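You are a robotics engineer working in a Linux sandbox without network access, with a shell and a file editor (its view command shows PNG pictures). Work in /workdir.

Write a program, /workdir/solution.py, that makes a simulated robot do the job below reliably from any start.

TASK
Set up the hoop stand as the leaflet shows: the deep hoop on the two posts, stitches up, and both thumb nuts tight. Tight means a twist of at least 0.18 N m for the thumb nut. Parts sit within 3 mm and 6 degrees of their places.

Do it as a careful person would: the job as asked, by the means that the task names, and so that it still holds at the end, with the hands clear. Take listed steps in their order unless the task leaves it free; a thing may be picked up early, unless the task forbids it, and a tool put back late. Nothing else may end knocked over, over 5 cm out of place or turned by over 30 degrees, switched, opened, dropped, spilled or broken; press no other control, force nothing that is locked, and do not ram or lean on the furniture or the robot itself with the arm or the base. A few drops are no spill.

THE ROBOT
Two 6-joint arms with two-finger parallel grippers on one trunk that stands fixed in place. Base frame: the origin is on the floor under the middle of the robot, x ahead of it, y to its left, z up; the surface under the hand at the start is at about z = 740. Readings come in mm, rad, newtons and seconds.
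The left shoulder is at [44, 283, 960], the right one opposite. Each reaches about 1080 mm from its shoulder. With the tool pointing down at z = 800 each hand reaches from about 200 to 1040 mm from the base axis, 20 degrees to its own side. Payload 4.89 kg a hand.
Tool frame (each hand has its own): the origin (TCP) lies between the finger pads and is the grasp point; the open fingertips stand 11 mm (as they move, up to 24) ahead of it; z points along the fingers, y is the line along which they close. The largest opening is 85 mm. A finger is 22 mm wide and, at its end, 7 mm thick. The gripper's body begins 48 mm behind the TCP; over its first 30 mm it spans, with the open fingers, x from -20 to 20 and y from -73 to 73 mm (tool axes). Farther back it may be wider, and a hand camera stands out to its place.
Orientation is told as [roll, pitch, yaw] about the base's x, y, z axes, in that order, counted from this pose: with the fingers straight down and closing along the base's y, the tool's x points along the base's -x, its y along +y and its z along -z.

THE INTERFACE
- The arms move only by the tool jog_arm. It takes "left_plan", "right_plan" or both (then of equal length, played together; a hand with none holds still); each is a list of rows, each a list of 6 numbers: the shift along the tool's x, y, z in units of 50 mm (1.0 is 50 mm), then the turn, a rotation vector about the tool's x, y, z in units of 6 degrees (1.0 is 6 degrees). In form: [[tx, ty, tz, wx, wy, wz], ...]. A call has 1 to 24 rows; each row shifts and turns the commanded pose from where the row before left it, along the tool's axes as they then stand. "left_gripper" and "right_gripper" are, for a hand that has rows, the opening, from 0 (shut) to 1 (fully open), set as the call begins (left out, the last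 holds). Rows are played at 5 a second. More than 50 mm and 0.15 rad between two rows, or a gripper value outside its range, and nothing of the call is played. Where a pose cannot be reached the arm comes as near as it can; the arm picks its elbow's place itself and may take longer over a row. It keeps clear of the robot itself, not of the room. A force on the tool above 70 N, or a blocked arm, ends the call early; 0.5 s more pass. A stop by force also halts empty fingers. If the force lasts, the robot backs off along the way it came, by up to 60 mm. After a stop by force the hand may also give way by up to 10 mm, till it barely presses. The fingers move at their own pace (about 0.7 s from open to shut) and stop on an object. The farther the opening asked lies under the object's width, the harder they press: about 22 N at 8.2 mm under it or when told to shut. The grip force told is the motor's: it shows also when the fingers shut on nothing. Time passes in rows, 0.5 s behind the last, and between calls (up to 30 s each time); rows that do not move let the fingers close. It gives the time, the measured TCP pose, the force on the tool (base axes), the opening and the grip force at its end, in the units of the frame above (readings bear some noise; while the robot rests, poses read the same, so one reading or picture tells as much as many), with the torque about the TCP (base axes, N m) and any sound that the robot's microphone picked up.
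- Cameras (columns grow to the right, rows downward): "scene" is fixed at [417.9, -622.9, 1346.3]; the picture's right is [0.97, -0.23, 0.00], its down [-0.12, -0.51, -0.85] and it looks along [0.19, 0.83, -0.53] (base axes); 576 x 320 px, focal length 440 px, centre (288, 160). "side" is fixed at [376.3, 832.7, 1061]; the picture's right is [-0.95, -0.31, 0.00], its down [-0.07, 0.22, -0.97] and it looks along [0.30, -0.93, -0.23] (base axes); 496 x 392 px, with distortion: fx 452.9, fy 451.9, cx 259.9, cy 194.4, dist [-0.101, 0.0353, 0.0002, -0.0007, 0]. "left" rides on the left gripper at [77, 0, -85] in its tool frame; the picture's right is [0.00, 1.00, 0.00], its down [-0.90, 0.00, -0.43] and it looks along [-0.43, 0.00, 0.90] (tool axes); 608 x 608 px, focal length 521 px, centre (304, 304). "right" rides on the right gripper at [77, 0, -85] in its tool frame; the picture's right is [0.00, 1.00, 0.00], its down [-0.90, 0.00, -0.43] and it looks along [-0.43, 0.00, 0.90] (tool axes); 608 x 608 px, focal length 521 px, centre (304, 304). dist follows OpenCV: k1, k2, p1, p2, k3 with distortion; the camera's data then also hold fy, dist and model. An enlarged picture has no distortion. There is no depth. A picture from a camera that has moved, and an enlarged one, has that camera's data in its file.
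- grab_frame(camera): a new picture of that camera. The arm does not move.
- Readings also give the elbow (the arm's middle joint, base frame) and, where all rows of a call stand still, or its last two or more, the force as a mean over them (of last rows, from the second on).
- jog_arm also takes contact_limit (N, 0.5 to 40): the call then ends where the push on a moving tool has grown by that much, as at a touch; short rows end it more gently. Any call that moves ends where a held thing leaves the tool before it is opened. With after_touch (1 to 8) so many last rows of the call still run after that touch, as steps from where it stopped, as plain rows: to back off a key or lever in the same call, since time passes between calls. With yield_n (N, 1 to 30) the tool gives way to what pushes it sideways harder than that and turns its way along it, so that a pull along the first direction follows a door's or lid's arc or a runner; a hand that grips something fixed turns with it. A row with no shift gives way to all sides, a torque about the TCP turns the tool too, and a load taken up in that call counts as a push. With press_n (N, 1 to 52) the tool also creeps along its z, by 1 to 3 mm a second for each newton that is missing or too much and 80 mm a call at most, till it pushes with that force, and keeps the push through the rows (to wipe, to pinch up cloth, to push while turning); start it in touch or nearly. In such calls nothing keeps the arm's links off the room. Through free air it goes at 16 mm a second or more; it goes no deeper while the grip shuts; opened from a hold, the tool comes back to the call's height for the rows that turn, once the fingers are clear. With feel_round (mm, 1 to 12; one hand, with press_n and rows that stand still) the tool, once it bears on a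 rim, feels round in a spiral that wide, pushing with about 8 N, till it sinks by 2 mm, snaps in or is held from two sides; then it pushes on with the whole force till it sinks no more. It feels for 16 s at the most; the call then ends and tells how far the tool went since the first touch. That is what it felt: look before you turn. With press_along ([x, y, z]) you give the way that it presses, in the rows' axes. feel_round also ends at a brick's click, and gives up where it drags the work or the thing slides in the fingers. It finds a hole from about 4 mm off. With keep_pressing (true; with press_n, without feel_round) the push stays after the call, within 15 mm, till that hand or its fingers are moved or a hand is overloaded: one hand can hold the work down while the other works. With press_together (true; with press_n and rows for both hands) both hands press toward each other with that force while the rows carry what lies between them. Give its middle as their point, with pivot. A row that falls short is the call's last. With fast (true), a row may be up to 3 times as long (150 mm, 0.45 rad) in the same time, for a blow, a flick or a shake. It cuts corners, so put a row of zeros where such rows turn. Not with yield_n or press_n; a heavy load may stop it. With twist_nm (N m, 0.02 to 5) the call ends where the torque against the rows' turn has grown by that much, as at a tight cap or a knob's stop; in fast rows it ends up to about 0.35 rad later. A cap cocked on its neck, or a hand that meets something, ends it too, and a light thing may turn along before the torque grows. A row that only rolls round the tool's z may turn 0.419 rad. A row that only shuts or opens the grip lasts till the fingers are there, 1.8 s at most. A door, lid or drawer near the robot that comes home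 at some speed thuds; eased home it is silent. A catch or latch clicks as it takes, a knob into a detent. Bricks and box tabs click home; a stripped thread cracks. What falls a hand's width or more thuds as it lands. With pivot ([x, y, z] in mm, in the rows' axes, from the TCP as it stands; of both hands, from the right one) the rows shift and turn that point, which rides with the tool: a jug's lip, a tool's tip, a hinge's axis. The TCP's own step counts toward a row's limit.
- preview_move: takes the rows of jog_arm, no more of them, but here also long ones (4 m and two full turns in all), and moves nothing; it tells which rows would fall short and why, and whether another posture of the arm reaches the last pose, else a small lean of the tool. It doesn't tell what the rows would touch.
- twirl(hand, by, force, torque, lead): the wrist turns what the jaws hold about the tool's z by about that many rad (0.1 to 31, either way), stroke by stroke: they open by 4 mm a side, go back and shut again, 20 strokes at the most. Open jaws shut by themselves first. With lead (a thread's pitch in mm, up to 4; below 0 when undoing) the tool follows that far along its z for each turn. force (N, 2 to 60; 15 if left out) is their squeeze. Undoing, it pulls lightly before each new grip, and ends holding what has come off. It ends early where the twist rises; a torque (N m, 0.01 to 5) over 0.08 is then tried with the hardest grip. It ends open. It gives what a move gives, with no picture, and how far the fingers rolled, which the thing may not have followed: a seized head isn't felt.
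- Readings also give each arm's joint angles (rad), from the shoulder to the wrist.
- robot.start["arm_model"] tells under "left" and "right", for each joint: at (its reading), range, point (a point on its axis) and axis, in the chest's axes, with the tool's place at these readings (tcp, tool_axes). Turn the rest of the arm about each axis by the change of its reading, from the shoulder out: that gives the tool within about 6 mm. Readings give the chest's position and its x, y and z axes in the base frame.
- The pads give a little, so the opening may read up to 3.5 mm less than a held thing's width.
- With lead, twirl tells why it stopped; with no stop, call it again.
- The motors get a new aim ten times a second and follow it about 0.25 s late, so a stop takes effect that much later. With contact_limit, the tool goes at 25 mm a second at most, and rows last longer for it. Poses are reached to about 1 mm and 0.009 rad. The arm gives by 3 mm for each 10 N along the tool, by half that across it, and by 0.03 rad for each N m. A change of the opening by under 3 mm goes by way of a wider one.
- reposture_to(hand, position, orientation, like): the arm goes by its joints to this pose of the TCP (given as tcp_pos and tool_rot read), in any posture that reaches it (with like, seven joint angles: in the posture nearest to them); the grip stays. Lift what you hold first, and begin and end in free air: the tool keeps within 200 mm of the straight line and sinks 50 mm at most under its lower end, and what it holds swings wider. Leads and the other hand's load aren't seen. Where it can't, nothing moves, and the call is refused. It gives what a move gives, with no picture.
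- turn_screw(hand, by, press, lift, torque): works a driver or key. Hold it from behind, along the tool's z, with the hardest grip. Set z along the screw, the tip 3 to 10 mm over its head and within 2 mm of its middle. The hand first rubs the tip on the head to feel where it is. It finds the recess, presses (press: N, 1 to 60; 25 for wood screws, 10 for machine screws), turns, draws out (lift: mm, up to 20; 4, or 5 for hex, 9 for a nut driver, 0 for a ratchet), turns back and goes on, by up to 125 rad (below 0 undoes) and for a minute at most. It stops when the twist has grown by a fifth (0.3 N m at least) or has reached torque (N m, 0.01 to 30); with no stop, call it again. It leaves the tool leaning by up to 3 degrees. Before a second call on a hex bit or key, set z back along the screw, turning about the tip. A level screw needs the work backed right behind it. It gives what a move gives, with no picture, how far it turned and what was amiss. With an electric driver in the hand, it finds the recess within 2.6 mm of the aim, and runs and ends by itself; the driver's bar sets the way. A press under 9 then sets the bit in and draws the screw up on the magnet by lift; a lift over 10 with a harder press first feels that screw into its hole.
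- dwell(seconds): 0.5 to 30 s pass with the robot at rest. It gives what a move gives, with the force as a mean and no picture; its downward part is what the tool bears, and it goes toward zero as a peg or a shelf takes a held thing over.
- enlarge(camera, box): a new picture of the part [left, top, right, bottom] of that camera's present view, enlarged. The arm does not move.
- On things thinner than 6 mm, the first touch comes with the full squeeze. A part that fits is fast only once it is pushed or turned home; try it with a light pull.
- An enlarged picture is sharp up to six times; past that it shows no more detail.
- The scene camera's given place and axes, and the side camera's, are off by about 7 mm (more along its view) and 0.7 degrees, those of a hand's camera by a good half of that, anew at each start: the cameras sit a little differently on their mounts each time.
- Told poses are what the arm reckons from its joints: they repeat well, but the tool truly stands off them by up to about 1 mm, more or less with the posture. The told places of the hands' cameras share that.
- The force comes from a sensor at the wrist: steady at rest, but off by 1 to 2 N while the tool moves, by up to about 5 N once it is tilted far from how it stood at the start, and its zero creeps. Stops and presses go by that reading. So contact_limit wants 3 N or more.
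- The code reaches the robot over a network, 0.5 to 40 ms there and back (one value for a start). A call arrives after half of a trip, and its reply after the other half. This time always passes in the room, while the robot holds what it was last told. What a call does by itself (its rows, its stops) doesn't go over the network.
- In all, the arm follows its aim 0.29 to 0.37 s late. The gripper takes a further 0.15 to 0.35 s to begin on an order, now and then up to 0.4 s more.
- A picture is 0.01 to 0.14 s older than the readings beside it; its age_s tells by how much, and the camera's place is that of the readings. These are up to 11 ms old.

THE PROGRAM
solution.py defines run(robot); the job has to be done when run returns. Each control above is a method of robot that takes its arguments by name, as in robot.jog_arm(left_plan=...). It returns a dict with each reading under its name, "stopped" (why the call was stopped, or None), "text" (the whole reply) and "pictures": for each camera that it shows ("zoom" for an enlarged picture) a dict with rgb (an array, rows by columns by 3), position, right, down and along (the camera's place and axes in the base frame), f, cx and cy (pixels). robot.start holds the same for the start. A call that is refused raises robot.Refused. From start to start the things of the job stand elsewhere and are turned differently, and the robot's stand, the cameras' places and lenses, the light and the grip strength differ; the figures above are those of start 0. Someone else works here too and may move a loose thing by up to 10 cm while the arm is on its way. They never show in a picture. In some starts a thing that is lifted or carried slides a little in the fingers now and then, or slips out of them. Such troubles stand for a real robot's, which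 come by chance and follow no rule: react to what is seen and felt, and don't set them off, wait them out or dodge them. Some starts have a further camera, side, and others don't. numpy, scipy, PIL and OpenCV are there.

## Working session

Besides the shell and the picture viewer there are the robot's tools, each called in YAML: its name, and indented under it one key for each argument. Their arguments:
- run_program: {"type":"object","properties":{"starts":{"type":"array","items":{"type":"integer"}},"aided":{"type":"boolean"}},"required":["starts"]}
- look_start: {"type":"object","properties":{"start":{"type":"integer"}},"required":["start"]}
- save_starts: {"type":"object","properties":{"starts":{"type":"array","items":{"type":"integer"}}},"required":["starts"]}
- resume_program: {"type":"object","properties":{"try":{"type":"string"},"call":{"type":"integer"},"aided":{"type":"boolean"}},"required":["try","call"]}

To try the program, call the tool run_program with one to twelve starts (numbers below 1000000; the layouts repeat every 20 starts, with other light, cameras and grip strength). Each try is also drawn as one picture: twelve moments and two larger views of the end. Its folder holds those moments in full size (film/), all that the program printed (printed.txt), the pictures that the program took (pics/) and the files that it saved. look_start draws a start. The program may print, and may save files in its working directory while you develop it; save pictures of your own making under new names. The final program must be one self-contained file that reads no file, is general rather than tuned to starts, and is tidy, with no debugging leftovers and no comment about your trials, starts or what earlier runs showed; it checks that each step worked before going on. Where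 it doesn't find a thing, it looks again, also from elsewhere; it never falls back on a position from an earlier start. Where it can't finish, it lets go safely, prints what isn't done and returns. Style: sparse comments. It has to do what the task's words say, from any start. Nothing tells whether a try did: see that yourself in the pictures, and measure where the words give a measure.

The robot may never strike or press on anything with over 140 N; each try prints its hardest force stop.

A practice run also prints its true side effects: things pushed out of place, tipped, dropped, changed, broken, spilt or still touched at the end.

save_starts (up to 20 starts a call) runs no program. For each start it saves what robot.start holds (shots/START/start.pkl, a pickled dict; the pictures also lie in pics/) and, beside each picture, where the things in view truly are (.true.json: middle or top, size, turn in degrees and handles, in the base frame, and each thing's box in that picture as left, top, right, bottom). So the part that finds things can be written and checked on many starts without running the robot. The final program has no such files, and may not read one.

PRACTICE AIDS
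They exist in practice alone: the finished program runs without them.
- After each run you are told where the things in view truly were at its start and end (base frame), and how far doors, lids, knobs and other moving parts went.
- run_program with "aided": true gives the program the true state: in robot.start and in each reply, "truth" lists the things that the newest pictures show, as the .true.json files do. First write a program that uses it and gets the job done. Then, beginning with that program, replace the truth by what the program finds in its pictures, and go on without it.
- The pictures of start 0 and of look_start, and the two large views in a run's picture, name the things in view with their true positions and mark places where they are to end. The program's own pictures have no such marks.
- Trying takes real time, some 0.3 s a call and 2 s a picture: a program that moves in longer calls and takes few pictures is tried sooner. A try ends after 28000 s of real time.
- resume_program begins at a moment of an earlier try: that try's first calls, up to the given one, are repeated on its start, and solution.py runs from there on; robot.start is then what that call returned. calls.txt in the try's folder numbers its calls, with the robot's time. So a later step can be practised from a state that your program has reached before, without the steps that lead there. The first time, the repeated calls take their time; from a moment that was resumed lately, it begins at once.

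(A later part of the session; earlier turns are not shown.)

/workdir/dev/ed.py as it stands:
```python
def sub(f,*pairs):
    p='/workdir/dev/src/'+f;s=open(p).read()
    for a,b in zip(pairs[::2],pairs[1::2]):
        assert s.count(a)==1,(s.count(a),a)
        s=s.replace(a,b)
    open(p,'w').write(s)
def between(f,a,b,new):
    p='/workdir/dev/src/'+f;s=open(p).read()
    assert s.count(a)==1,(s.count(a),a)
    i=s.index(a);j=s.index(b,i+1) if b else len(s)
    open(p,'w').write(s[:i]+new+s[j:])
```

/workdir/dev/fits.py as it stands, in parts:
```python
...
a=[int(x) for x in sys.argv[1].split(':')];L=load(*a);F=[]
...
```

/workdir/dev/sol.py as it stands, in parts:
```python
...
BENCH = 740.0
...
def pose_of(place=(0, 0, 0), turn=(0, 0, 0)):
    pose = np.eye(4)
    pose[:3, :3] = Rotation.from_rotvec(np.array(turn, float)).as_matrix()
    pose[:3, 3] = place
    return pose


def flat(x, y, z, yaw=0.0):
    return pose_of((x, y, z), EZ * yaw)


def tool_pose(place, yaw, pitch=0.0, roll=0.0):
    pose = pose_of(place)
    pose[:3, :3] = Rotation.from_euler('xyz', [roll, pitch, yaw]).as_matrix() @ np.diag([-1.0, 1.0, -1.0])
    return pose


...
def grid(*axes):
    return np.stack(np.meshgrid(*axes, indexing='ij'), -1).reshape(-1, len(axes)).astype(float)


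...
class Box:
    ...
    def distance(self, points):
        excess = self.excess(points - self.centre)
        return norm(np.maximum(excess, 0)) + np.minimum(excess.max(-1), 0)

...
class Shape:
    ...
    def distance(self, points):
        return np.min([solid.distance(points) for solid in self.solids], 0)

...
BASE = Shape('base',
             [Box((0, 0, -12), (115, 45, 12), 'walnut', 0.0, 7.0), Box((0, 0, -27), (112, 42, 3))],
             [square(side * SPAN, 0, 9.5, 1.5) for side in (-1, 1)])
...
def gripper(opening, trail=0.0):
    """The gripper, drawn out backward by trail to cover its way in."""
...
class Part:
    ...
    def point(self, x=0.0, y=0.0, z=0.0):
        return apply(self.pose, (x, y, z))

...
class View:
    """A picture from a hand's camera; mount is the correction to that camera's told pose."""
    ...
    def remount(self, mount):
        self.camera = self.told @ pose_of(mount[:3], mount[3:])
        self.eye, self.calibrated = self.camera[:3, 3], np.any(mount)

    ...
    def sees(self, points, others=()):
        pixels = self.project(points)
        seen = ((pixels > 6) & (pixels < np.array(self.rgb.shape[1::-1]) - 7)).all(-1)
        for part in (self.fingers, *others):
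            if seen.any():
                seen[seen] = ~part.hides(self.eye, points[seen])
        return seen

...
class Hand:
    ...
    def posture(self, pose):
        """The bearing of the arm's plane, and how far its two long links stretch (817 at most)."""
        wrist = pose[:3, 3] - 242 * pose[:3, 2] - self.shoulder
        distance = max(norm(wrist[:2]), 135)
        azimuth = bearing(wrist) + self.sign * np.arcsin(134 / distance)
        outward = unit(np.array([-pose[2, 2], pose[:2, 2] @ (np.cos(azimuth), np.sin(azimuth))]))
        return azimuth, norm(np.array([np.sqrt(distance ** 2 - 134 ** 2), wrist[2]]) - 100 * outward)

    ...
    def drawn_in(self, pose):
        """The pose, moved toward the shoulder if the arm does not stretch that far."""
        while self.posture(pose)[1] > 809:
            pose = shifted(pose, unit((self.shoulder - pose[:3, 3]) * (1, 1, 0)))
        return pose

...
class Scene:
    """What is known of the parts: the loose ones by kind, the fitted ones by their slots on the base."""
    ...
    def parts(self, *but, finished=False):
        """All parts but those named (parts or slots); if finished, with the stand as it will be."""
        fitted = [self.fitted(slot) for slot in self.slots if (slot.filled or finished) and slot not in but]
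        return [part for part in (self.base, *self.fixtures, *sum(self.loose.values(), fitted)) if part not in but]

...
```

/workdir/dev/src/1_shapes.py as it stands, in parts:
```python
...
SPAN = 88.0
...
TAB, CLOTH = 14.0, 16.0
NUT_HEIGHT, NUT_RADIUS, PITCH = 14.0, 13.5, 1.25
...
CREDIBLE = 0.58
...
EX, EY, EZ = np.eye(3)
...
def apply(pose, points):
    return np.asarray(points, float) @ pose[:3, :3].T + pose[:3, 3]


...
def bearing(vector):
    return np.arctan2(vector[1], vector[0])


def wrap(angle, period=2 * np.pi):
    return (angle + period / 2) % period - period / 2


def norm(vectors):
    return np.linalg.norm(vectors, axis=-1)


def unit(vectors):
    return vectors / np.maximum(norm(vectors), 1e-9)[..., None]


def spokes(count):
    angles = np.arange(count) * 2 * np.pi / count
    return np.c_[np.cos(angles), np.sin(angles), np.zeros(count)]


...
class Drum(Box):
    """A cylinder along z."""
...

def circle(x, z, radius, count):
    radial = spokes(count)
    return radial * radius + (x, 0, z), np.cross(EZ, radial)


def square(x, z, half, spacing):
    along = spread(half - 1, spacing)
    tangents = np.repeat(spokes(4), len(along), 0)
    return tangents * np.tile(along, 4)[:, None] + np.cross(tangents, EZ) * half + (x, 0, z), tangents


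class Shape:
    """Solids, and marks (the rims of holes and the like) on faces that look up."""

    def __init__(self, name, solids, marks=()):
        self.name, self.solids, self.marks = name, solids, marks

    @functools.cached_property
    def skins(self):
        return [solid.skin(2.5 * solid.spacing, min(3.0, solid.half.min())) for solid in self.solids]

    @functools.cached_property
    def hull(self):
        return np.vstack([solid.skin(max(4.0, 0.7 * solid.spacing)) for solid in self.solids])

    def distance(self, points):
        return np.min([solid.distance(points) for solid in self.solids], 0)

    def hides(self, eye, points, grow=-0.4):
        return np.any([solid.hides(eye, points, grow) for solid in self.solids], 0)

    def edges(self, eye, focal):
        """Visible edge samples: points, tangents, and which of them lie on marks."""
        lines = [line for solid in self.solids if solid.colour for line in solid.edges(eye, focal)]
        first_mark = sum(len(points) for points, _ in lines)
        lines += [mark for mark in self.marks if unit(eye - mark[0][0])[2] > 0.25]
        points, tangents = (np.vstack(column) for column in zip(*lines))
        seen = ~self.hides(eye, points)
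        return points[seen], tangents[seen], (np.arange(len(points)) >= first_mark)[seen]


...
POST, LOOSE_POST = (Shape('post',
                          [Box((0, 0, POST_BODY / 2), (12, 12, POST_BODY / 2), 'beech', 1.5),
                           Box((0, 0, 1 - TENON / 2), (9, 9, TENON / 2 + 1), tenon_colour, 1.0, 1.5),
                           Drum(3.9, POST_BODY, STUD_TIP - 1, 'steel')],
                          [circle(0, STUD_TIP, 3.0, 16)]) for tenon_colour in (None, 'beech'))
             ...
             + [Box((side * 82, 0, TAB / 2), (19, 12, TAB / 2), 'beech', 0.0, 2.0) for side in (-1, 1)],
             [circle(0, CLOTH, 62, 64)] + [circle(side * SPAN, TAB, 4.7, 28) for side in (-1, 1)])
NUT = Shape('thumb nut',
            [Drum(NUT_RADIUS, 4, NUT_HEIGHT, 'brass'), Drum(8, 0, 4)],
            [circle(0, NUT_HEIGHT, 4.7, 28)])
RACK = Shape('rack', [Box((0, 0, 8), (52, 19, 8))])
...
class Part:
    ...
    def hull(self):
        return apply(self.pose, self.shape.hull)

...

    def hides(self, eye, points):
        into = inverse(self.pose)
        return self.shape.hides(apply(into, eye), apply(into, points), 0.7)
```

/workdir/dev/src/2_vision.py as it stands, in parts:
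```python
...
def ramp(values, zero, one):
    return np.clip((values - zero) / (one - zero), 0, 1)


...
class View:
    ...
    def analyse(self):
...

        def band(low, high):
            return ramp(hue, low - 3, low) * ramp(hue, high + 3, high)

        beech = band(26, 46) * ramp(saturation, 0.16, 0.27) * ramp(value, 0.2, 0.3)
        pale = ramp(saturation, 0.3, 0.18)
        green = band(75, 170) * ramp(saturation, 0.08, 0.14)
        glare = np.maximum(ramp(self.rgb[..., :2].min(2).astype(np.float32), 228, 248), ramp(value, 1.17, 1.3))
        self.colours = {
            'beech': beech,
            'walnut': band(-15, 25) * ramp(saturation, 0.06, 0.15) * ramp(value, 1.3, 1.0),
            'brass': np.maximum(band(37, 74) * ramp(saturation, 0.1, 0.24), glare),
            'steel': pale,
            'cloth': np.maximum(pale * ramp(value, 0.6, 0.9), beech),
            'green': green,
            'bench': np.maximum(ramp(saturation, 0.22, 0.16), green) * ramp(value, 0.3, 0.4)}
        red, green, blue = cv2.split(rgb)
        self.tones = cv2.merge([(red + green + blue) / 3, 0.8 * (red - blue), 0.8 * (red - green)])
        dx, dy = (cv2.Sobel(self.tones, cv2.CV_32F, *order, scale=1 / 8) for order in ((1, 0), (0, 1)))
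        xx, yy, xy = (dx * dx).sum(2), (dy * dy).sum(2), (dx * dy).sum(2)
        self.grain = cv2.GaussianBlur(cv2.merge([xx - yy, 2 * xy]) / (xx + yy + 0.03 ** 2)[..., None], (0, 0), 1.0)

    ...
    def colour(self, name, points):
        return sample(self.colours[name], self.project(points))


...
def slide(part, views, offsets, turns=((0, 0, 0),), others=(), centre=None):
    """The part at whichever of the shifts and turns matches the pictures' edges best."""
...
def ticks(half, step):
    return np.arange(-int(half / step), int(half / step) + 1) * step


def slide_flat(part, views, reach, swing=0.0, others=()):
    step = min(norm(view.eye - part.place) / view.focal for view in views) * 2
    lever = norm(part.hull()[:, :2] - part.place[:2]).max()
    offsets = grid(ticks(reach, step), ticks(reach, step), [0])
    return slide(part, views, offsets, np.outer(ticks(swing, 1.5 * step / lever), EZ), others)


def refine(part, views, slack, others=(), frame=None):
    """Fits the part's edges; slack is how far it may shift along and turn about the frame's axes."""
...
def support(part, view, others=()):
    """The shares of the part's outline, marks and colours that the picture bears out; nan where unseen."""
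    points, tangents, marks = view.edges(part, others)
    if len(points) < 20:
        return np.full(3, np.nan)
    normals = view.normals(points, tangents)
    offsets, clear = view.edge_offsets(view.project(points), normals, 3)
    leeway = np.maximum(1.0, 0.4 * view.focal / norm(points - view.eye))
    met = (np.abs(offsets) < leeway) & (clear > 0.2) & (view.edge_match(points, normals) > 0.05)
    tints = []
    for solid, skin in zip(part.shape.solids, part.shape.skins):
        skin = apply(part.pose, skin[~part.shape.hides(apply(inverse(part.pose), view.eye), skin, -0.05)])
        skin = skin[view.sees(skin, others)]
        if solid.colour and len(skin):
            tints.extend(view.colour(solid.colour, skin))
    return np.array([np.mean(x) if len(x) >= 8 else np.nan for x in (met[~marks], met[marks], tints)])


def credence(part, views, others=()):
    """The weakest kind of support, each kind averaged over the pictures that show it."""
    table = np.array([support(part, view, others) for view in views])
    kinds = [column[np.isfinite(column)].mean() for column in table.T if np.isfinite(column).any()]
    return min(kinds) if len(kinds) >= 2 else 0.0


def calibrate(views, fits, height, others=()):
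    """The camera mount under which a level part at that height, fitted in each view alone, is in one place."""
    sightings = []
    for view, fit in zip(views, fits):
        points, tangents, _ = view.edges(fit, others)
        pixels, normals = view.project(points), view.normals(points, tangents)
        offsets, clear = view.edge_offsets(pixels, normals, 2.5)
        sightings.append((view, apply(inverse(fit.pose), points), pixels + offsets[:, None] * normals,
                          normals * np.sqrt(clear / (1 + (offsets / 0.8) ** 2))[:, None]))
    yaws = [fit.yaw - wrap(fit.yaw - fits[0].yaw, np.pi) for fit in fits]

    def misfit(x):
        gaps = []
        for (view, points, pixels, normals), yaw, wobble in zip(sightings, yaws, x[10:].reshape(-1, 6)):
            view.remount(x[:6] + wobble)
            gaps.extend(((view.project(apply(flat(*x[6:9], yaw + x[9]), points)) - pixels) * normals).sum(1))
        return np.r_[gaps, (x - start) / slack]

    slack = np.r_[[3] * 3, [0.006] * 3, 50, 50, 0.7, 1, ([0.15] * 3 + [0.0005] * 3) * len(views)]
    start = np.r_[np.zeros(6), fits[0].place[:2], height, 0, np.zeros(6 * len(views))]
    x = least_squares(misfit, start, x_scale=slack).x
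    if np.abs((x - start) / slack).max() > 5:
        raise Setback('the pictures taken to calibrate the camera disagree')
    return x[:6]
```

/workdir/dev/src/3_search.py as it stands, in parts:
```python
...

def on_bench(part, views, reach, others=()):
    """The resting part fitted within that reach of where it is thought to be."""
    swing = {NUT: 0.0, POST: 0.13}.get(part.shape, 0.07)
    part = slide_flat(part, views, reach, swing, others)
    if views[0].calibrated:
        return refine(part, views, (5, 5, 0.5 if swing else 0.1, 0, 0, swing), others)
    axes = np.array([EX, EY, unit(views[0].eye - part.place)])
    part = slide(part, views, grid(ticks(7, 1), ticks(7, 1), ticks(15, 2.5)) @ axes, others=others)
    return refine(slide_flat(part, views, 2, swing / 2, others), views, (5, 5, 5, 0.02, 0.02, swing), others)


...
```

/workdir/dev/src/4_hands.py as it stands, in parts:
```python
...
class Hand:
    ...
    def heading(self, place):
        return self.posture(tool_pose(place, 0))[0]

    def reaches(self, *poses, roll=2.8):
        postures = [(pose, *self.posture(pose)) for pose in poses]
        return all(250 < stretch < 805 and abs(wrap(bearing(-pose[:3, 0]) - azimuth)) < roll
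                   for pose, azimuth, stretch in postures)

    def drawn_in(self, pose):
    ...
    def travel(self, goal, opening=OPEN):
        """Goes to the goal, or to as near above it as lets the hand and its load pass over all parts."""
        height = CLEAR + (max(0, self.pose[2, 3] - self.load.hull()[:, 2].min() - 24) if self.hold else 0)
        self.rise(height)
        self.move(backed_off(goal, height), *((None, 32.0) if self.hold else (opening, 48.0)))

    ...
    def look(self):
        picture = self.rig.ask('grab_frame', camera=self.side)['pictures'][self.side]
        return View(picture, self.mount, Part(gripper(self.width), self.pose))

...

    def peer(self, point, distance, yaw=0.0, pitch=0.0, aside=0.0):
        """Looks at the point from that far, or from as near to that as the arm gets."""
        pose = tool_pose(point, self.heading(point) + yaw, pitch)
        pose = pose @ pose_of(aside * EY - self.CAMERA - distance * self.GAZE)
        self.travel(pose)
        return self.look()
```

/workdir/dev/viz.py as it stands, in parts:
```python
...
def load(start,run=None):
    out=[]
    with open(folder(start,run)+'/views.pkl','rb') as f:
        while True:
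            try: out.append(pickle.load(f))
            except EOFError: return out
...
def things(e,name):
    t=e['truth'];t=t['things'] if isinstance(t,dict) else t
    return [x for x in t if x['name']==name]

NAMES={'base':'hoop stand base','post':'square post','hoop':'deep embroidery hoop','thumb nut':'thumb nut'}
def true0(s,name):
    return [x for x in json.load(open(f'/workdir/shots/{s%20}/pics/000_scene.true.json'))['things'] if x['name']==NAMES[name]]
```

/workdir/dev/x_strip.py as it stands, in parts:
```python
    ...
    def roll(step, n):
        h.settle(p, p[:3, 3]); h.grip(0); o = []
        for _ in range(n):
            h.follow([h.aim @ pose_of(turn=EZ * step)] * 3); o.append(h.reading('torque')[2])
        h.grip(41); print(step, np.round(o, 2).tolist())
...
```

View /workdir/dev/v.png

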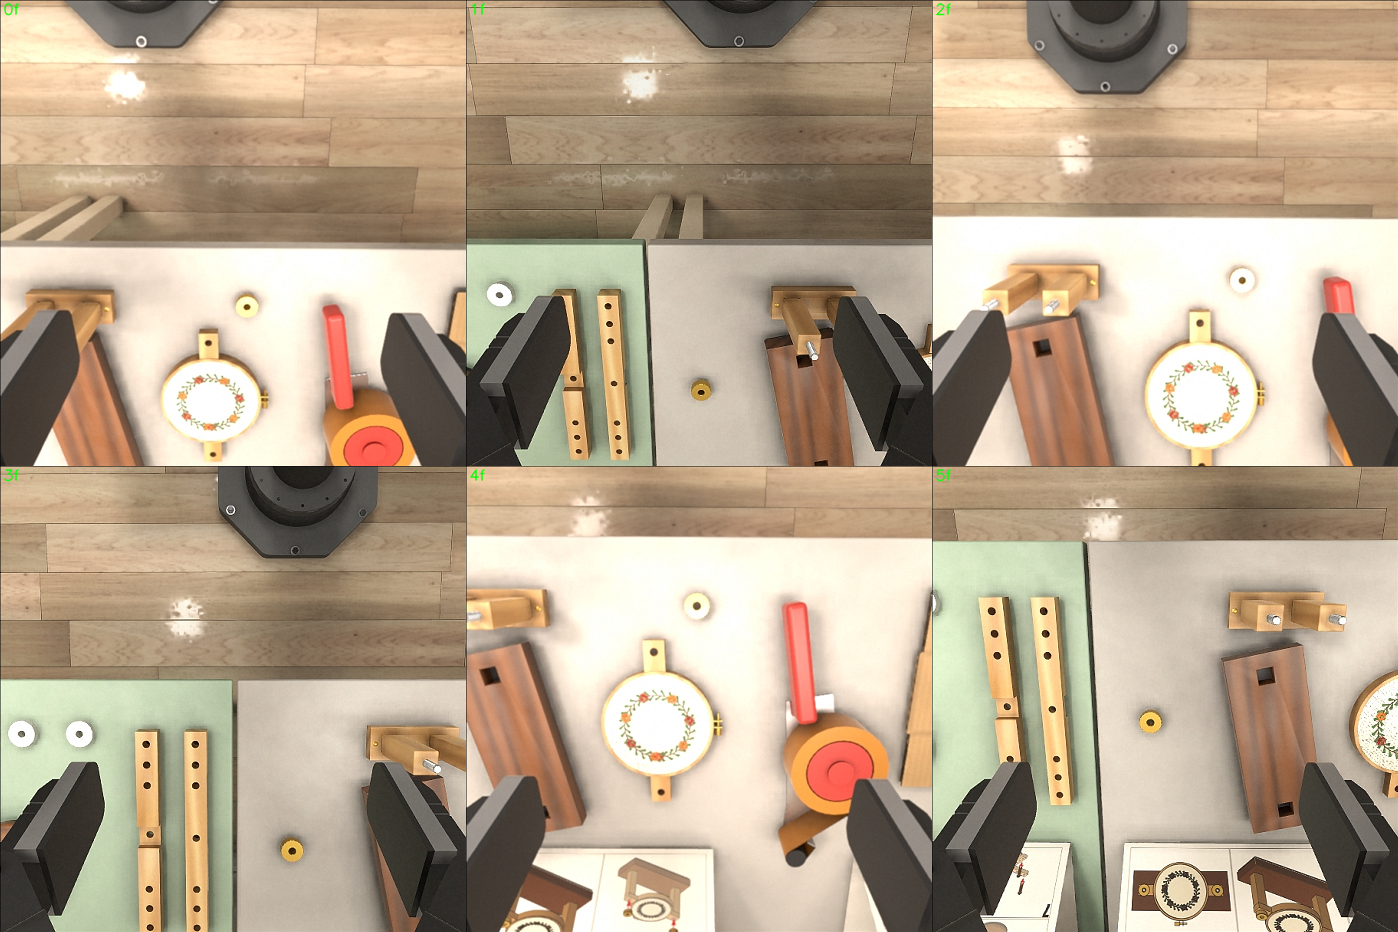

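```bash
cd /workdir; grep -B4 -A2 'STOP.*held thing' runs/014_start2/log.txt | cut -c1-330; echo; grep 'gripper.: 0' runs/014_start*/log.txt | grep -o -e '^runs/[^/]*' -e ' w .*' | paste - - | awk '{print $1,$3,$4}' | awk '{a[$1]=a[$1]" "$2"/"$3} END{for(k in a)print k,a[k]}' | cut -c1-400
```

```text
  #138 jog_arm l 1 {} t 279.9 [580.3, 303.8, 804.0] [-0.002, 0.004, -0.035] F [0.1, -0.5, 0.2] T [0.09, -0.02, 0.01] w 46.5 0.0  
  #139 jog_arm l 9 {'contact_limit': 4.0} t 282.4 [580.6, 303.9, 763.4] [-0.002, 0.004, -0.035] F [0.2, -0.2, 0.2] T [0.03, 0.0, 0.03] w 46.5 0.1  
  #140 jog_arm l 3 {'left_gripper': 0.0} t 284.3 [580.5, 304.3, 764.3] [-0.002, 0.004, -0.033] F [-0.3, 0.3, 3.0] T [0.12, 0.03, 0.04] w 24.1 39.8  {'left_mean force': [-0.18, -0.02, 1.61], 'right_mean force': [0.04, -0.98, 0.63]}
> lower_onto  left hoop+0
  #141 jog_arm l 13 {} t 287.0 [580.3, 304.7, 887.3] [-0.002, 0.004, -0.031] F [1.1, 0.3, -1.1] T [-0.01, 0.12, 0.01] w 0.0 31.8 STOP stopped in row 11 (left hand): the held thing left the tool; the commanded pose is now the measured one {'stopped in row 11 (left hand)': 'the held thing left the tool; the commanded pose is now t
!! lower_onto the left hand was stopped in row 11 (left hand): the held thing left the tool; the commanded pose is now the measured one
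> survey 
--
  #162 jog_arm l 1 {} t 326.6 [571.4, 302.4, 807.2] [0.002, -0.005, -0.028] F [0.0, -0.9, 0.3] T [0.15, -0.02, 0.01] w 45.9 0.1  
  #163 jog_arm l 9 {'contact_limit': 4.0} t 329.1 [572.3, 302.1, 766.5] [0.002, -0.005, -0.028] F [-0.5, -0.5, 0.0] T [0.09, -0.1, 0.01] w 45.9 0.0  
  #164 jog_arm l 3 {'left_gripper': 0.0} t 331.0 [572.2, 302.0, 766.6] [0.002, -0.005, -0.028] F [-0.5, -0.1, 0.0] T [0.0, -0.07, 0.01] w 24.1 39.9  {'left_mean force': [-0.44, -0.35, 0.2], 'right_mean force': [0.6, -0.81, 0.23]}
> lower_onto  left hoop+0
  #165 jog_arm l 13 {} t 333.3 [572.1, 302.2, 851.9] [0.002, -0.005, -0.028] F [-0.2, -0.2, 0.6] T [0.04, -0.06, 0.01] w 0.0 29.4 STOP stopped in row 9 (left hand): the held thing left the tool; the commanded pose is now the measured one {'stopped in row 9 (left hand)': 'the held thing left the tool; the commanded pose is now th
!! lower_onto the left hand was stopped in row 9 (left hand): the held thing left the tool; the commanded pose is now the measured one
> survey 
--
  #213 jog_arm l 8 {'contact_limit': 4.0} t 420.8 [547.9, 125.1, 767.2] [0.004, 0.002, -0.271] F [-0.2, 0.7, -0.1] T [-0.1, -0.06, 0.02] w 40.3 0.0  
  #214 jog_arm l 3 {'left_gripper': 0.0} t 422.7 [547.9, 125.1, 767.1] [0.004, 0.002, -0.271] F [-0.1, 0.0, 0.0] T [0.01, -0.03, 0.03] w 28.0 39.5  {'left_mean force': [-0.34, 0.26, -0.11], 'right_mean force': [0.5, -0.88, 0.39]}
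> lower_onto  left thumb nut-1
  #215 jog_arm l 13 {} t 426.1 [547.0, 125.0, 923.5] [0.004, 0.002, -0.271] F [0.0, 0.1, -1.2] T [0.01, -0.04, -0.01] w 28.0 39.5  
  #216 jog_arm l 24 {} t 429.7 [625.7, 34.2, 923.7] [0.0, 0.007, -1.105] F [0.2, 0.0, -0.8] T [0.01, 0.0, 0.01] w 0.0 29.2 STOP stopped in row 16 (left hand): the held thing left the tool; the commanded pose is now the measured one {'heard': 'thud', 'stopped in row 16 (left hand)': 'the held thing left the tool; the commanded po
!! lower_onto the left hand was stopped in row 16 (left hand): the held thing left the tool; the commanded pose is now the measured one
> survey 
--
  #281 jog_arm l 1 {} t 551.7 [588.5, 122.0, 807.4] [0.002, 0.003, -0.007] F [-0.2, 0.0, 0.3] T [0.0, -0.05, 0.01] w 40.3 0.1  
  #282 jog_arm l 8 {'contact_limit': 4.0} t 554.0 [588.2, 122.2, 767.4] [0.002, 0.003, -0.007] F [-0.9, -0.5, -0.3] T [0.07, -0.15, 0.02] w 40.3 0.1  
  #283 jog_arm l 3 {'left_gripper': 0.0} t 555.8 [588.2, 122.2, 767.4] [0.002, 0.003, -0.007] F [-0.6, -0.2, -0.3] T [0.04, -0.11, 0.01] w 28.0 40.3  {'left_mean force': [-0.61, -0.26, -0.14], 'right_mean force': [0.28, -0.78, 0.31]}
> lower_onto  left thumb nut+1
  #284 jog_arm l 13 {} t 558.4 [588.3, 122.4, 882.6] [0.002, 0.003, -0.005] F [-0.2, -0.2, -1.2] T [0.04, -0.09, 0.01] w 0.0 28.4 STOP stopped in row 11 (left hand): the held thing left the tool; the commanded pose is now the measured one {'stopped in row 11 (left hand)': 'the held thing left the tool; the commanded pose is now 
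!! lower_onto the left hand was stopped in row 11 (left hand): the held thing left the tool; the commanded pose is now the measured one
  #285 jog_arm l 3 {} t 559.7 [588.0, 121.9, 920.1] [0.0, 0.0, -0.007] F [-0.5, -0.3, -0.3] T [0.05, -0.09, -0.01] w 0.0 28.3  

runs/014_start6  46.4/0.0 24.0/38.9 45.6/0.0 46.4/0.0 24.0/38.8 45.6/0.0 45.6/0.1 24.0/39.5 46.4/0.0 40.4/0.0 27.6/38.4 40.8/0.1 40.0/0.1 27.6/38.7 40.8/0.0
runs/014_start2  46.5/0.0 24.1/40.0 45.6/0.1 46.5/0.0 24.1/40.0 45.6/0.0 39.5/0.0 27.2/39.4 40.3/0.1 46.5/0.0 46.5/0.0 24.1/39.8 45.9/0.0 24.1/39.9 46.5/0.1 24.1/39.8 46.5/0.0 40.3/0.0 28.0/39.5 40.9/0.0 27.2/39.8 40.0/0.1 40.0/0.1 40.0/0.0 27.7/39.7 40.3/0.0 40.3/0.1 28.0/40.3
runs/014_start14  46.5/0.0 24.0/28.0 46.0/0.0 46.0/0.1 24.0/27.8 46.0/0.0 46.0/0.0 46.0/0.0 46.0/0.0 46.0/0.0 24.0/27.9
runs/014_start3  46.4/0.0 23.9/25.9 46.1/0.1 46.4/0.0 23.9/25.6 46.1/0.0 46.1/0.1 23.9/25.8 46.4/0.1 40.3/0.0 27.2/25.6 40.0/0.2 40.0/0.1 40.3/0.2 28.1/25.4 40.0/0.1
runs/014_start4  46.3/0.1 23.9/34.4 46.0/0.0 46.0/0.0 23.9/35.0 46.0/0.2 46.0/0.1 23.9/35.1 46.3/0.1 40.0/0.1 26.5/35.1 40.0/0.0 40.0/0.0 28.1/34.4 40.8/0.0
runs/014_start5  46.4/0.1 24.0/35.7 46.0/0.0 46.4/0.0 24.0/35.6 46.0/0.1 46.0/0.0 24.0/35.9 46.4/0.0 40.4/0.1 27.6/36.0 40.8/0.0 40.4/0.1 27.6/35.7 40.4/0.1
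```

```bash
cd /workdir; for s in 3 5; do grep -v -e '^  #' runs/014_start$s/log.txt | grep -B7 -A12 '^!!' | cut -c1-420; echo; done; cat dev/fits.py; cat dev/viz.py
```

```text
  view 39 right
< holds True v39 t[559.81, -102.19, 876.33] rv[0.0, 0.0, 0.775] [0.89 0.71 0.78]
> fill  thumb nut+1
< plan_for (5.629, left, [0.0, 0.0, 28.13]) 
> take  left thumb nut t[439.21, 133.18, 740.0] rv[-0.0, 0.0, 0.0] [0.0, 0.0, 28.13]
  view 40 left
  view 41 left
!! take the thumb nut is not where it was
> survey 
  view 42 left
  view 43 right
  view 44 left
  view 45 right
  view 46 left
  view 47 right
< holds True v47 t[557.05, -100.4, 876.28] rv[0.0, 0.0, 0.777] [nan nan nan]
< holds True v47 h[622.9, -39.1, 855.57] rv[0.0, 0.0, 0.779] [0.83 0.98 0.98]
< read  b[621.51, -40.26, 770.28] rv[0.0, 0.0, 0.777]; r[474.81, -9.52, 740.0] rv[0.0, 0.0, -1.57]; p[558.77, -101.97, 770.28] rv[0.0, 0.0, 0.777]; p[684.24, 21.45, 770.28] rv[0.0, 0.0, 0.777]; h[621.51, -40.26, 855.28] rv[0.0, 0.0, 0.777]; t[558.77, -101.97, 869.28] rv[0.0, 0.0, 0.777]; t[453.92, 78.17, 740.0] rv[-0.0, -0.0, 0.0]
> fill  thumb nut+1
< plan_for (5.897, left, [0.0, 0.0, 28.13]) 

< plan_for (7.369, left, [0.0, 0.0, 28.13]) 
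> take  left thumb nut t[649.81, 24.77, 740.0] rv[-0.0, 0.0, 0.0] [0.0, 0.0, 28.13]
  view 40 left
  view 41 left
> lower_onto  left thumb nut+1
  view 42 left
< watch_load  v42 t[792.68, 22.16, 897.29] rv[0.005, -0.001, -1.089] [0.82 0.93 0.94] hold t[0.67, 0.0, 28.61] rv[-3.141, -0.002, 2.618]
!! track the stand is not where it was
> survey 
  view 43 left
  view 44 right
  view 45 left
  view 46 right
  view 47 left
  view 48 right
< holds False v48 t[795.72, 19.8, 875.67] rv[-0.0, -0.0, 1.532] [0.33  nan 0.  ]
< holds True v48 t[785.11, -154.74, 875.67] rv[-0.0, -0.0, 1.532] [0.94 1.   0.82]
< holds True v48 h[789.02, -66.8, 854.84] rv[-0.0, -0.0, 1.533] [0.83 0.98 0.97]
< read  b[788.31, -67.13, 769.67] rv[-0.0, -0.0, 1.532]; r[574.69, 39.81, 740.0] rv[0.0, 0.0, 1.559]; p[784.86, -155.06, 769.67] rv[-0.0, -0.0, 1.532]; p[791.77, 20.81, 769.67] rv[-0.0, -0.0, 1.532]; h[788.31, -67.13, 854.67] rv[-0.0, -0.0, 1.532]; t[784.86, -155.06, 868.67] rv[-0.0, -0.0, 1.532]
> fill  thumb nut+1

# usage: fits.py start[:run] view view ...   (suffix f = full picture)
from viz import *
import sol
a=[int(x) for x in sys.argv[1].split(':')];L=load(*a);F=[]
try:
    with open(folder(*a)+'/fits.pkl','rb') as f:
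        while True: F.append(pickle.load(f))
except (EOFError,FileNotFoundError): pass
ims=[];n=len(sys.argv)-2;cols=min(n,4) if n!=6 else 3;size=min(560,1400//cols)
for k in sys.argv[2:]:
    i=int(k.rstrip('fn'));v=mkview(L[i])
    ims.append(label(draw(v,[Part(getattr(sol,s),p) for j,s,p in F if j==i and k[-1]!='n'],size=size,crop=k[-1] not in 'fn'),k))
sheet(ims,cols)
import sys;sys.path.insert(0,'/workdir/dev')
from sol import *
import pickle,json,glob,time
np.set_printoptions(suppress=True,precision=2,linewidth=200,floatmode='fixed')
def draw(view,parts,others=(),size=450,crop=True):
    im=view.rgb[...,::-1].copy();px=[view.project(view.edges(p,others)[0]) for p in parts]
    a=np.vstack(px) if px else np.zeros((0,2))
    if crop and len(a): c=(a.min(0)+a.max(0))/2;h=max(np.ptp(a,axis=0).max()/2*1.15,30)
    else: c=np.array([303.5,303.5]);h=304
    k=size/2/h;M=np.array([[k,0,size/2-k*c[0]],[0,k,size/2-k*c[1]]])
    im=cv2.warpAffine(im,M,(size,size),flags=cv2.INTER_CUBIC)
    for q in a@M[:,:2].T+M[:,2]: cv2.circle(im,tuple((q*16).round().astype(int)),16,(255,255,0),-1,cv2.LINE_AA,4)
    return im
def sheet(ims,cols,name='/workdir/dev/v.png'):
    ims=list(ims)
    while len(ims)%cols: ims.append(np.zeros_like(ims[0]))
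    cv2.imwrite(name,np.vstack([np.hstack(ims[i:i+cols]) for i in range(0,len(ims),cols)]))
def label(im,t): cv2.putText(im,str(t),(3,14),0,0.5,(0,255,0),1,cv2.LINE_AA);return im
def folder(start,run=None):
    return sorted(glob.glob(f'/workdir/runs/{"*" if run is None else "%03d"%run}_start{start}'))[-1]
def data(s): return load(s,9 if s==1 else 10 if s<=10 else 11)
def load(start,run=None):
    out=[]
    with open(folder(start,run)+'/views.pkl','rb') as f:
        while True:
            try: out.append(pickle.load(f))
            except EOFError: return out
def mkview(e,mount=None):
    pic=dict(e['pic']);pic['rgb']=cv2.imdecode(pic['rgb'],1)[...,::-1]
    return View(pic,e['mount'] if mount is None else mount,Part(gripper(e['width']),e['pose']))
def things(e,name):
    t=e['truth'];t=t['things'] if isinstance(t,dict) else t
    return [x for x in t if x['name']==name]

NAMES={'base':'hoop stand base','post':'square post','hoop':'deep embroidery hoop','thumb nut':'thumb nut'}
def true0(s,name):
    return [x for x in json.load(open(f'/workdir/shots/{s%20}/pics/000_scene.true.json'))['things'] if x['name']==NAMES[name]]
```

```bash
cd /workdir/dev; python3 fits.py 5:014 36f 38f 39f 42n; cp v.png v1.png; python3 - <<'E'
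from viz import *
for s in range(20):
    T=json.load(open(f'/workdir/shots/{s}/pics/000_scene.true.json'))['things']
    p=[x['middle'] for x in T if x['name']=='square post']
    if len(p)<2: print(s,'?');continue
    r=np.mean(p,0)[:2]
    f=lambda n:[ (np.array(x['middle'][:2])-r).astype(int).tolist()+[int(x.get('turned',x.get('turn',0)) or 0)] for x in T if x['name']==NAMES[n]]
    print(s,r.astype(int),'B',f('base'),'H',f('hoop'),'N',[a[:2] for a in f('thumb nut')])
print(T[0])
E
```

```text
Traceback (most recent call last):
  File "<stdin>", line 4, in <module>
KeyError: 'middle'
```

View /workdir/dev/v1.png

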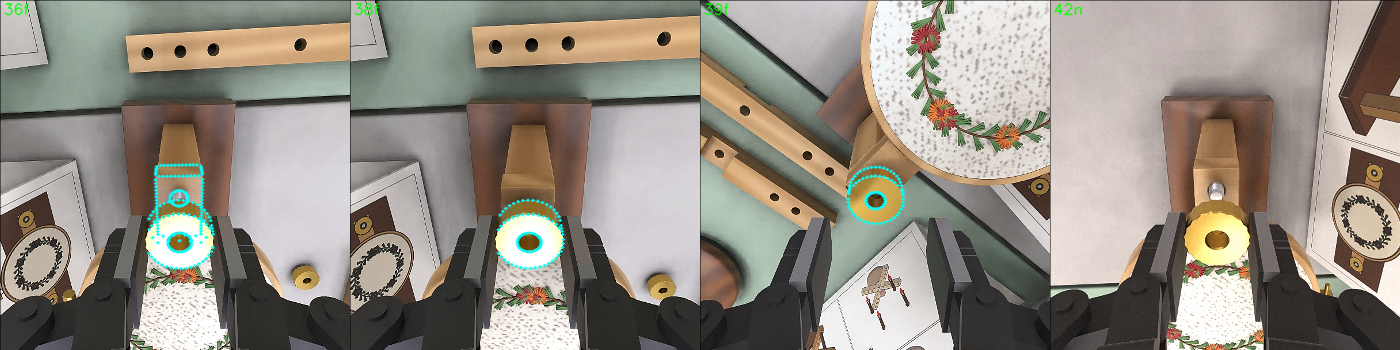

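```bash
cd /workdir/dev; python3 - <<'E'
from viz import *
for s in range(20):
    T=json.load(open(f'/workdir/shots/{s}/pics/000_scene.true.json'))['things']
    if s==0: print(T[0])
    key=[k for k in T[0] if k.startswith('mid') or k.startswith('cent')][0]
    tk=[k for k in T[0] if k.startswith('turn') or k.startswith('yaw')][0]
    p=[x[key] for x in T if x['name']=='square post']
    if len(p)<2: print(s,'?');continue
    r=np.mean(p,0)[:2]
    f=lambda n:[ (np.array(x[key][:2])-r).astype(int).tolist()+[int(x[tk])] for x in T if x['name']==NAMES[n]]
    print(s,r.astype(int),'B',f('base'),'H',f('hoop'),'N',[a[:2] for a in f('thumb nut')])
E
```

```text
{'name': 'hoop stand base', 'centre': [733.0, 15.0, 755.0], 'size': [230.0, 90.0, 30.0], 'yaw': -86.0, 'tilt': 0, 'foot_top_z': [740.0, 770.0], 'box': [326, 187, 418, 276]}
0 [575  90] B [[158, -75, -86]] H [[88, 146, -10]] N [[54, -69], [64, -138]]
1 [425  90] B [[126, -98, 68]] H [[147, 173, 4]] N [[-58, -3], [-3, 100]]
2 [475 140] B [[225, -86, 80]] H [[96, 177, 0]] N [[72, -15], [129, -13]]
3 [475 -10] B [[147, -30, 44]] H [[157, 177, -3]] N [[-14, -141], [-35, 143]]
4 [425  90] B [[176, -102, 49]] H [[157, 116, 3]] N [[11, -210], [-32, -106]]
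5 [575  40] B [[213, -106, -92]] H [[56, 162, 6]] N [[14, -134], [75, -14]]
6 [575  90] B [[229, -108, 82]] H [[170, 151, -90]] N [[74, -73], [40, 158]]
7 [525 -10] B [[167, -119, -31]] H [[117, 157, -19]] N [[63, 23], [1, -91]]
8 [525 -10] B [[115, -47, -98]] H [[101, 173, 5]] N [[-26, -162], [-61, 7]]
9 [425  90] B [[100, -143, 17]] H [[138, 131, -7]] N [[126, -14], [258, -84]]
10 [525 -10] B [[182, -76, 84]] H [[131, 161, 6]] N [[8, -101], [-21, 105]]
11 [475  90] B [[189, -74, 131]] H [[159, 167, 9]] N [[42, 41], [-27, -210]]
12 [575  90] B [[83, -39, -85]] H [[133, 170, -1]] N [[238, -134], [-18, -106]]
13 [475 -10] B [[168, -48, -89]] H [[146, 185, 1]] N [[78, -81], [-8, -101]]
14 [625  40] B [[158, 9, 12]] H [[135, 177, 1]] N [[134, -142], [-4, 218]]
15 [475  40] B [[219, -37, -106]] H [[125, 170, 0]] N [[71, -77], [48, -149]]
16 [525 -10] B [[199, -64, -78]] H [[79, 183, 0]] N [[73, -69], [95, 11]]
17 [575 -10] B [[212, -50, -102]] H [[8, 161, -3]] N [[89, -11], [85, -148]]
18 [475  90] B [[170, -107, 175]] H [[139, 182, 0]] N [[179, 37], [-29, 178]]
19 [575 -10] B [[115, -54, -106]] H [[144, 178, 2]] N [[-37, -163], [241, -65]]
```

```bash
cd /workdir/dev; cat > t5.py <<'E'
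from viz import *
class FR:
    def __init__(s,k): s.readings=pickle.load(open(f'/workdir/shots/{k}/start.pkl','rb'))
def fake(pose):
    v=View.__new__(View);v.fingers=Part(gripper(85.),pose);v.focal=521;v.centre=np.array([303.5,303.5]);v.rgb=np.zeros((608,608,3))
    c=pose_of(Hand.CAMERA);c[:3,:3]=np.array([[0,1,0],[-.903,0,-.43],[-.43,0,.903]]).T
    v.told=pose@c;v.remount(np.zeros(6));return v
def stance(h,point,distance,yaw,pitch):
    for p in np.arange(pitch,-0.6,-0.03):
        pose=tool_pose(point,yaw,p)@pose_of(-h.CAMERA-distance*h.GAZE)
        if h.posture(pose)[1]<805: break
    return h.drawn_in(pose),p
def cover(s,S,show=False):
    b=true0(s,'base')[0];r=np.mean([x['centre'] for x in true0(s,'post')],0);m=np.array([r[0]+114,r[1]+27,BENCH])
    sc=Scene();sc.base=Part(BASE,flat(*b['centre'][:2],770,np.radians(b['yaw'])));P=sc.parts(finished=True)
    G=grid(np.arange(-90,291,20)+r[0],np.arange(-260,301,20)+r[1],[750]);n=np.zeros(len(G));rig=FR(s);top=np.zeros(2);info=[]
    for side in('left','right'):
        h=Hand(rig,side)
        for x,y,d,yaw,p in S:
            pose,pp=stance(h,m+(x,y*h.sign,0),d,-yaw*h.sign,p);v=fake(pose);n+=v.sees(G,P);info.append((pose[:3,3].astype(int).tolist(),round(float(pp),2),int(h.posture(pose)[1])))
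            top+=v.sees(np.array([sc.base.point(e*100,0,115) for e in(-1,1)]))
    free=sc.base.distance(G)>10
    if show:
        print(s,top,info)
        for row,f in zip(n.reshape(20,-1)[::-1],free.reshape(20,-1)[::-1]): print(''.join(str(int(a)) if b else '.' for a,b in zip(row[::-1],f[::-1])))
    return (n[free]<2).mean(),(n[free]<3).mean(),top.min()
S=[(0,110,500,0,0.35),(60,-40,480,0,0.5),(20,0,480,1.5,0.15),(0,60,480,0,-0.1)]
print(np.array([cover(s,S) for s in range(20)]).T)
for s in (6,1): cover(s,S,True)
E
export OMP_NUM_THREADS=1; python3 t5.py
```

```text
[[0.03 0.02 0.04 0.02 0.04 0.05 0.03 0.03 0.02 0.04 0.03 0.03 0.01 0.02 0.01 0.02 0.03 0.03 0.03 0.02]
 [0.09 0.07 0.06 0.05 0.08 0.08 0.06 0.08 0.06 0.10 0.10 0.07 0.05 0.06 0.06 0.05 0.07 0.08 0.09 0.08]
 [3.00 3.00 3.00 7.00 3.00 2.00 2.00 3.00 5.00 4.00 3.00 3.00 5.00 4.00 8.00 5.00 3.00 3.00 5.00 5.00]]
6 [2.00 7.00] [([684, 227, 1131], 0.35, 762), ([713, 77, 1110], 0.26, 797), ([703, 192, 1104], 0.15, 701), ([525, 177, 1073], -0.1, 517), ([649, 7, 1129], 0.26, 795), ([626, 157, 1091], 0.02, 794), ([702, 30, 1101], 0.12, 793), ([525, 57, 1073], -0.1, 638)]
235555557778877....0000002101
235655567778887...........000
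336665567778888............10
337767667778888............12
33677777777888.............22
445778887788888............34
4457788888888888888778.....44
44577888888888888888888775444
44577788888888888888888775444
44567788888888888888888775444
44567788888888888888888765444
44567788888888888888888755444
44566788888888888888887755444
44566788888888888888887655444
34556788888888888888887655444
34456688888888888888887555444
34456588888888888888885555443
34445567778888888887775444442
22234456667777777776664443332
12233335566666666665553332221
1 [3.00 7.00] [([534, 227, 1131], 0.35, 647), ([652, 77, 1108], 0.5, 798), ([553, 192, 1104], 0.15, 591), ([375, 177, 1073], -0.1, 429), ([534, 7, 1131], 0.35, 734), ([552, 157, 1109], 0.23, 795), ([553, 41, 1104], 0.15, 708), ([375, 57, 1073], -0.1, 563)]
23445555777888877755544433422
23465555777888877555544444422
32466655777888877555544554332
33676766777888877564444444432
336777777778888..523222233323
445778888778886.....100113222
445777888888877.......0013223
44577788888888...........2233
44577788888888.............33
445677888888888............33
445677888888888875........233
44567788888888888755......223
4456678888888888876565....223
44666788888888888877776455444
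44666788888888888887787665444
44566688888888888888887655444
44566588888888888888885655443
44455577778888888887775544443
33455577778888888887775544333
12344456677777777776664443332
```

```bash
cd /workdir/dev; python3 - <<'E'
from viz import *
L=load(2,14)
for i in (68,69,73,len(L)-1):
    print(i,[(x['centre'],x['yaw'],x['tilt']) for x in things(L[i],'thumb nut')])
E
ls ../runs/014_start2 ../runs/014_start2/film; python3 fits.py 2:014 80n 81n 82n 83n
```

```text
68 [([591.0, 74.0, 747.0], -130.0, 0), ([606.0, 177.0, 747.0], 27.0, 0)]
69 [([591.0, 74.0, 747.0], -130.0, 0), ([606.0, 177.0, 747.0], 27.0, 0)]
73 [([591.0, 74.0, 747.0], -130.0, 0), ([606.0, 177.0, 747.0], 27.0, 0)]
83 [([587.0, 122.0, 747.0], -130.0, 0), ([685.0, -32.0, 883.0], -141.0, 0)]
../runs/014_start2:
calls.txt
film
film.png
fits.pkl
log.txt
pics
printed.txt
solution.py
views.pkl

../runs/014_start2/film:
00_0s.png
01_30s.png
02_51s.png
03_92s.png
04_116s.png
05_160s.png
06_191s.png
07_248s.png
08_317s.png
09_406s.png
10_478s.png
11_564s.png
```

View /workdir/dev/v.png

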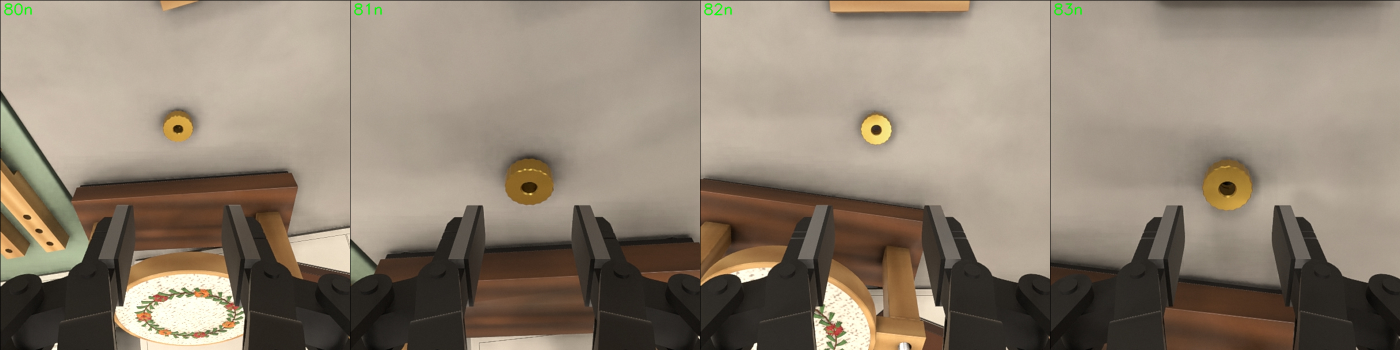

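```bash
cd /workdir/dev; cp -r src src_v1; python3 - <<'E'
from ed import *
sub('1_shapes.py',
'''def circle(x, z, radius, count):
    radial = spokes(count)
    return radial * radius + (x, 0, z), np.cross(EZ, radial)
''','''def circle(x, z, radius, count, facing=EZ):
    radial = spokes(count)
    return radial * radius + (x, 0, z), np.cross(EZ, radial), facing
''',
"np.cross(tangents, EZ) * half + (x, 0, z), tangents","np.cross(tangents, EZ) * half + (x, 0, z), tangents, EZ",
'"""Solids, and marks (the rims of holes and the like) on faces that look up."""','"""Solids, and marks (the rims of holes and the like) as points, tangents and the way they face."""',
"lines += [mark for mark in self.marks if unit(eye - mark[0][0])[2] > 0.25]","lines += [(points, tangents) for points, tangents, facing in self.marks if unit(eye - points[0]) @ facing > 0.25]",
'''             [circle(0, CLOTH, 62, 64)] + [circle(side * SPAN, TAB, 4.7, 28) for side in (-1, 1)])''',
'''             [circle(0, CLOTH, 62, 64), circle(0, 0, 58, 64, -EZ)]
             + [circle(x, z, 4.7, 28, facing) for x in (-SPAN, SPAN) for z, facing in ((TAB, EZ), (0, -EZ))])''',
"Drum(8, 0, 4)],","Drum(8, 0, 4, 'brass')],",
"[circle(0, NUT_HEIGHT, 4.7, 28)])","[circle(0, NUT_HEIGHT, 4.7, 28), circle(0, 0, 4.7, 28, -EZ)])",
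)
sub('2_vision.py',
'''        self.colours = {
''','''        brass = band(37, 74) * ramp(saturation, 0.1, 0.24)
        to_warm = cv2.distanceTransform((np.maximum(beech, brass) < 0.5).astype(np.uint8), cv2.DIST_L2, 3)
        self.colours = {
            'warm': 1 / (1 + to_warm / 4),
''',
"np.maximum(band(37, 74) * ramp(saturation, 0.1, 0.24), glare)","np.maximum(brass, glare)",
'''            'green': green,
            'bench': np.maximum(ramp(saturation, 0.22, 0.16), green) * ramp(value, 0.3, 0.4)}''',
'''            'bench': ramp(saturation, 0.14, 0.1) * (1 - green) * ramp(value, 0.3, 0.4)}''',
"    return np.array([np.mean(x) if len(x) >= 8 else np.nan for x in (met[~marks], met[marks], tints)])",
"    samples = zip((met[~marks], met[marks], tints), (8, 18, 8))\n    return np.array([np.mean(values) if len(values) >= least else np.nan for values, least in samples])",
'''def calibrate(views''','''def witnesses(part, views, others=()):
    """The pictures that show the part, give or take the cameras' errors."""
    return [view for view in views
            if credence(refine(part, [view], (0.5, 0.5, 0.5, 0, 0, 0), others), [view], others) > CREDIBLE]


def calibrate(views''')
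between('3_search.py','def on_bench',None,'''def on_bench(part, views, reach, others=(), sag=0.5):
    """The resting part fitted within that reach of where it is thought to be."""
    swing = {NUT: 0.0, POST: 0.13}.get(part.shape, 0.07)
    part = slide_flat(part, views, reach, swing, others)
    if views[0].calibrated:
        return refine(part, views, (5, 5, sag if swing else 0.1, 0, 0, swing), others)
    axes = np.array([EX, EY, unit(views[0].eye - part.place)])
    part = slide(part, views, grid(ticks(7, 1), ticks(7, 1), ticks(15, 2.5)) @ axes, others=others)
    return refine(slide_flat(part, views, 2, swing / 2, others), views, (5, 5, 5, 0.02, 0.02, swing), others)


def sightings(look, views, others=(), hints=()):
    """Fits of parts with that look to single pictures, the most credible first."""
    scored = []
    for view in views:
        guesses = [Part(look.shape, guess @ rest) for guess in look.guesses(view) for rest in look.rests]
        for guess in (*guesses, *hints):
            part = on_bench(guess, [view], 7 + look.size / 10, others)
            scored.append((credence(part, [view], others), part))
    return [part for score, part in sorted(scored, key=lambda pair: -pair[0]) if score > CREDIBLE]


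def search(look, views, others=(), hints=()):
    """The parts with that look that several pictures show, the best supported first."""
    scored, tried = [], []
    for part in sightings(look, views, others, hints):
        if all(norm(part.place - place) > 2.5 for place in tried):
            tried.append(part.place)
            shown = witnesses(part, views, others)
            if len(shown) >= 2:
                part = on_bench(part, shown, 0, others, 0.1)
                scored.append((len(shown) * credence(part, shown, others), part))
    found = []
    for _, part in sorted(scored, key=lambda pair: -pair[0]):
        if not any(part.overlaps(other) for other in found):
            found.append(part)
    return found


def loose_matter(views, others, points):
    """Which of the points, going by the pictures, lie in wood or brass that is none of the known parts."""
    warm = np.array([view.colour('warm', points) > 0.7 for view in views])
    matter = warm.sum(0) >= 2
    seen = np.array([view.sees(points[matter], others) for view in views])
    matter[matter] = (warm[:, matter] & seen).sum(0) >= np.maximum(0.8 * seen.sum(0), 2)
    for other in others:
        matter[matter] = other.distance(points[matter]) > 7
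    return matter


def tumble(core, cloud, views, random):
    """The pose near the cloud in which the core's points best cover wood or brass in the pictures."""
    count, kept, lever = 800, 100, norm(core - core.mean(0)).max()
    corner = cloud.min(0) - 20
    near = np.zeros(np.int_(np.ptp(cloud, axis=0) / 4) + 11, bool)
    near[tuple(np.int_((cloud - corner) / 4).T)] = True
    near = ndimage.binary_dilation(near, iterations=3)
    arms = core - core.mean(0)
    turns = Rotation.random(count, random)
    places = random.choice(cloud, count) - turns.apply(random.choice(arms, count))
    for step in np.geomspace(lever / 4, 0.4, 40):
        points = arms @ turns.as_matrix().transpose(0, 2, 1) + places[:, None]
        allowed = ndimage.map_coordinates(near, (points - corner).T / 4 - 0.5, order=0).T & (points[..., 2] > BENCH)
        best = np.argsort(-(sum(view.colour('warm', points) for view in views) * allowed).mean(1))[:kept]
        parents = np.resize(best, count)
        shifts, swings = random.normal(0, step, (2, count, 3)) * (np.arange(count) >= kept)[:, None]
        places, turns = places[parents] + shifts, Rotation.from_rotvec(swings / lever) * turns[parents]
    return pose_of(places[0], turns[0].as_rotvec()) @ pose_of(-core.mean(0))
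''')
sub('1_shapes.py','''    def hides(self, eye, points):
        into''','''    def overlaps(self, other):
        return min(other.distance(self.hull()).min(), other.distance(self.middle)) < -4

    def hides(self, eye, points):
        into''')
between('4_hands.py','    def peer(',None,'''    def peer(self, point, distance, yaw, pitch, aside=0.0):
        """Looks at the point from that far, leaning toward the shoulder if the arm needs it."""
        for pitch in np.arange(pitch, pitch - 0.9, -0.03):
            pose = tool_pose(point, yaw, pitch) @ pose_of(aside * EY - self.CAMERA - distance * self.GAZE)
            if self.posture(pose)[1] < 805:
                break
        self.travel(pose)
        return self.look()

    def circle_round(self, point, distance):
        """Pictures of the point from five sides."""
        stances = ((80, -0.8, 0.1, 60), (0, -0.8, 0, -30), (0, 0, -0.2, 0), (0, 0.8, 0, 30), (80, 0.8, 0.1, -60))
        return [self.peer(point, distance + farther, self.heading(point) + yaw, pitch, aside)
                for farther, yaw, pitch, aside in stances]
''')
sub('4_hands.py','''    def reaches(self, *poses, roll=2.8):
        postures = [(pose, *self.posture(pose)) for pose in poses]
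        return all(250 < stretch < 805 and abs(wrap(bearing(-pose[:3, 0]) - azimuth)) < roll
                   for pose, azimuth, stretch in postures)
''','''    def roll(self, pose):
        """How far the wrist is turned from the middle of its range."""
        return wrap(bearing(-pose[:3, 0]) - self.posture(pose)[0])

    def reaches(self, *poses):
        return all(250 < self.posture(pose)[1] < 805 and abs(self.roll(pose)) < 2.8 for pose in poses)
''')
E
python3 -c "import scipy;print(scipy.__version__)"
```

```text
1.16.1
```

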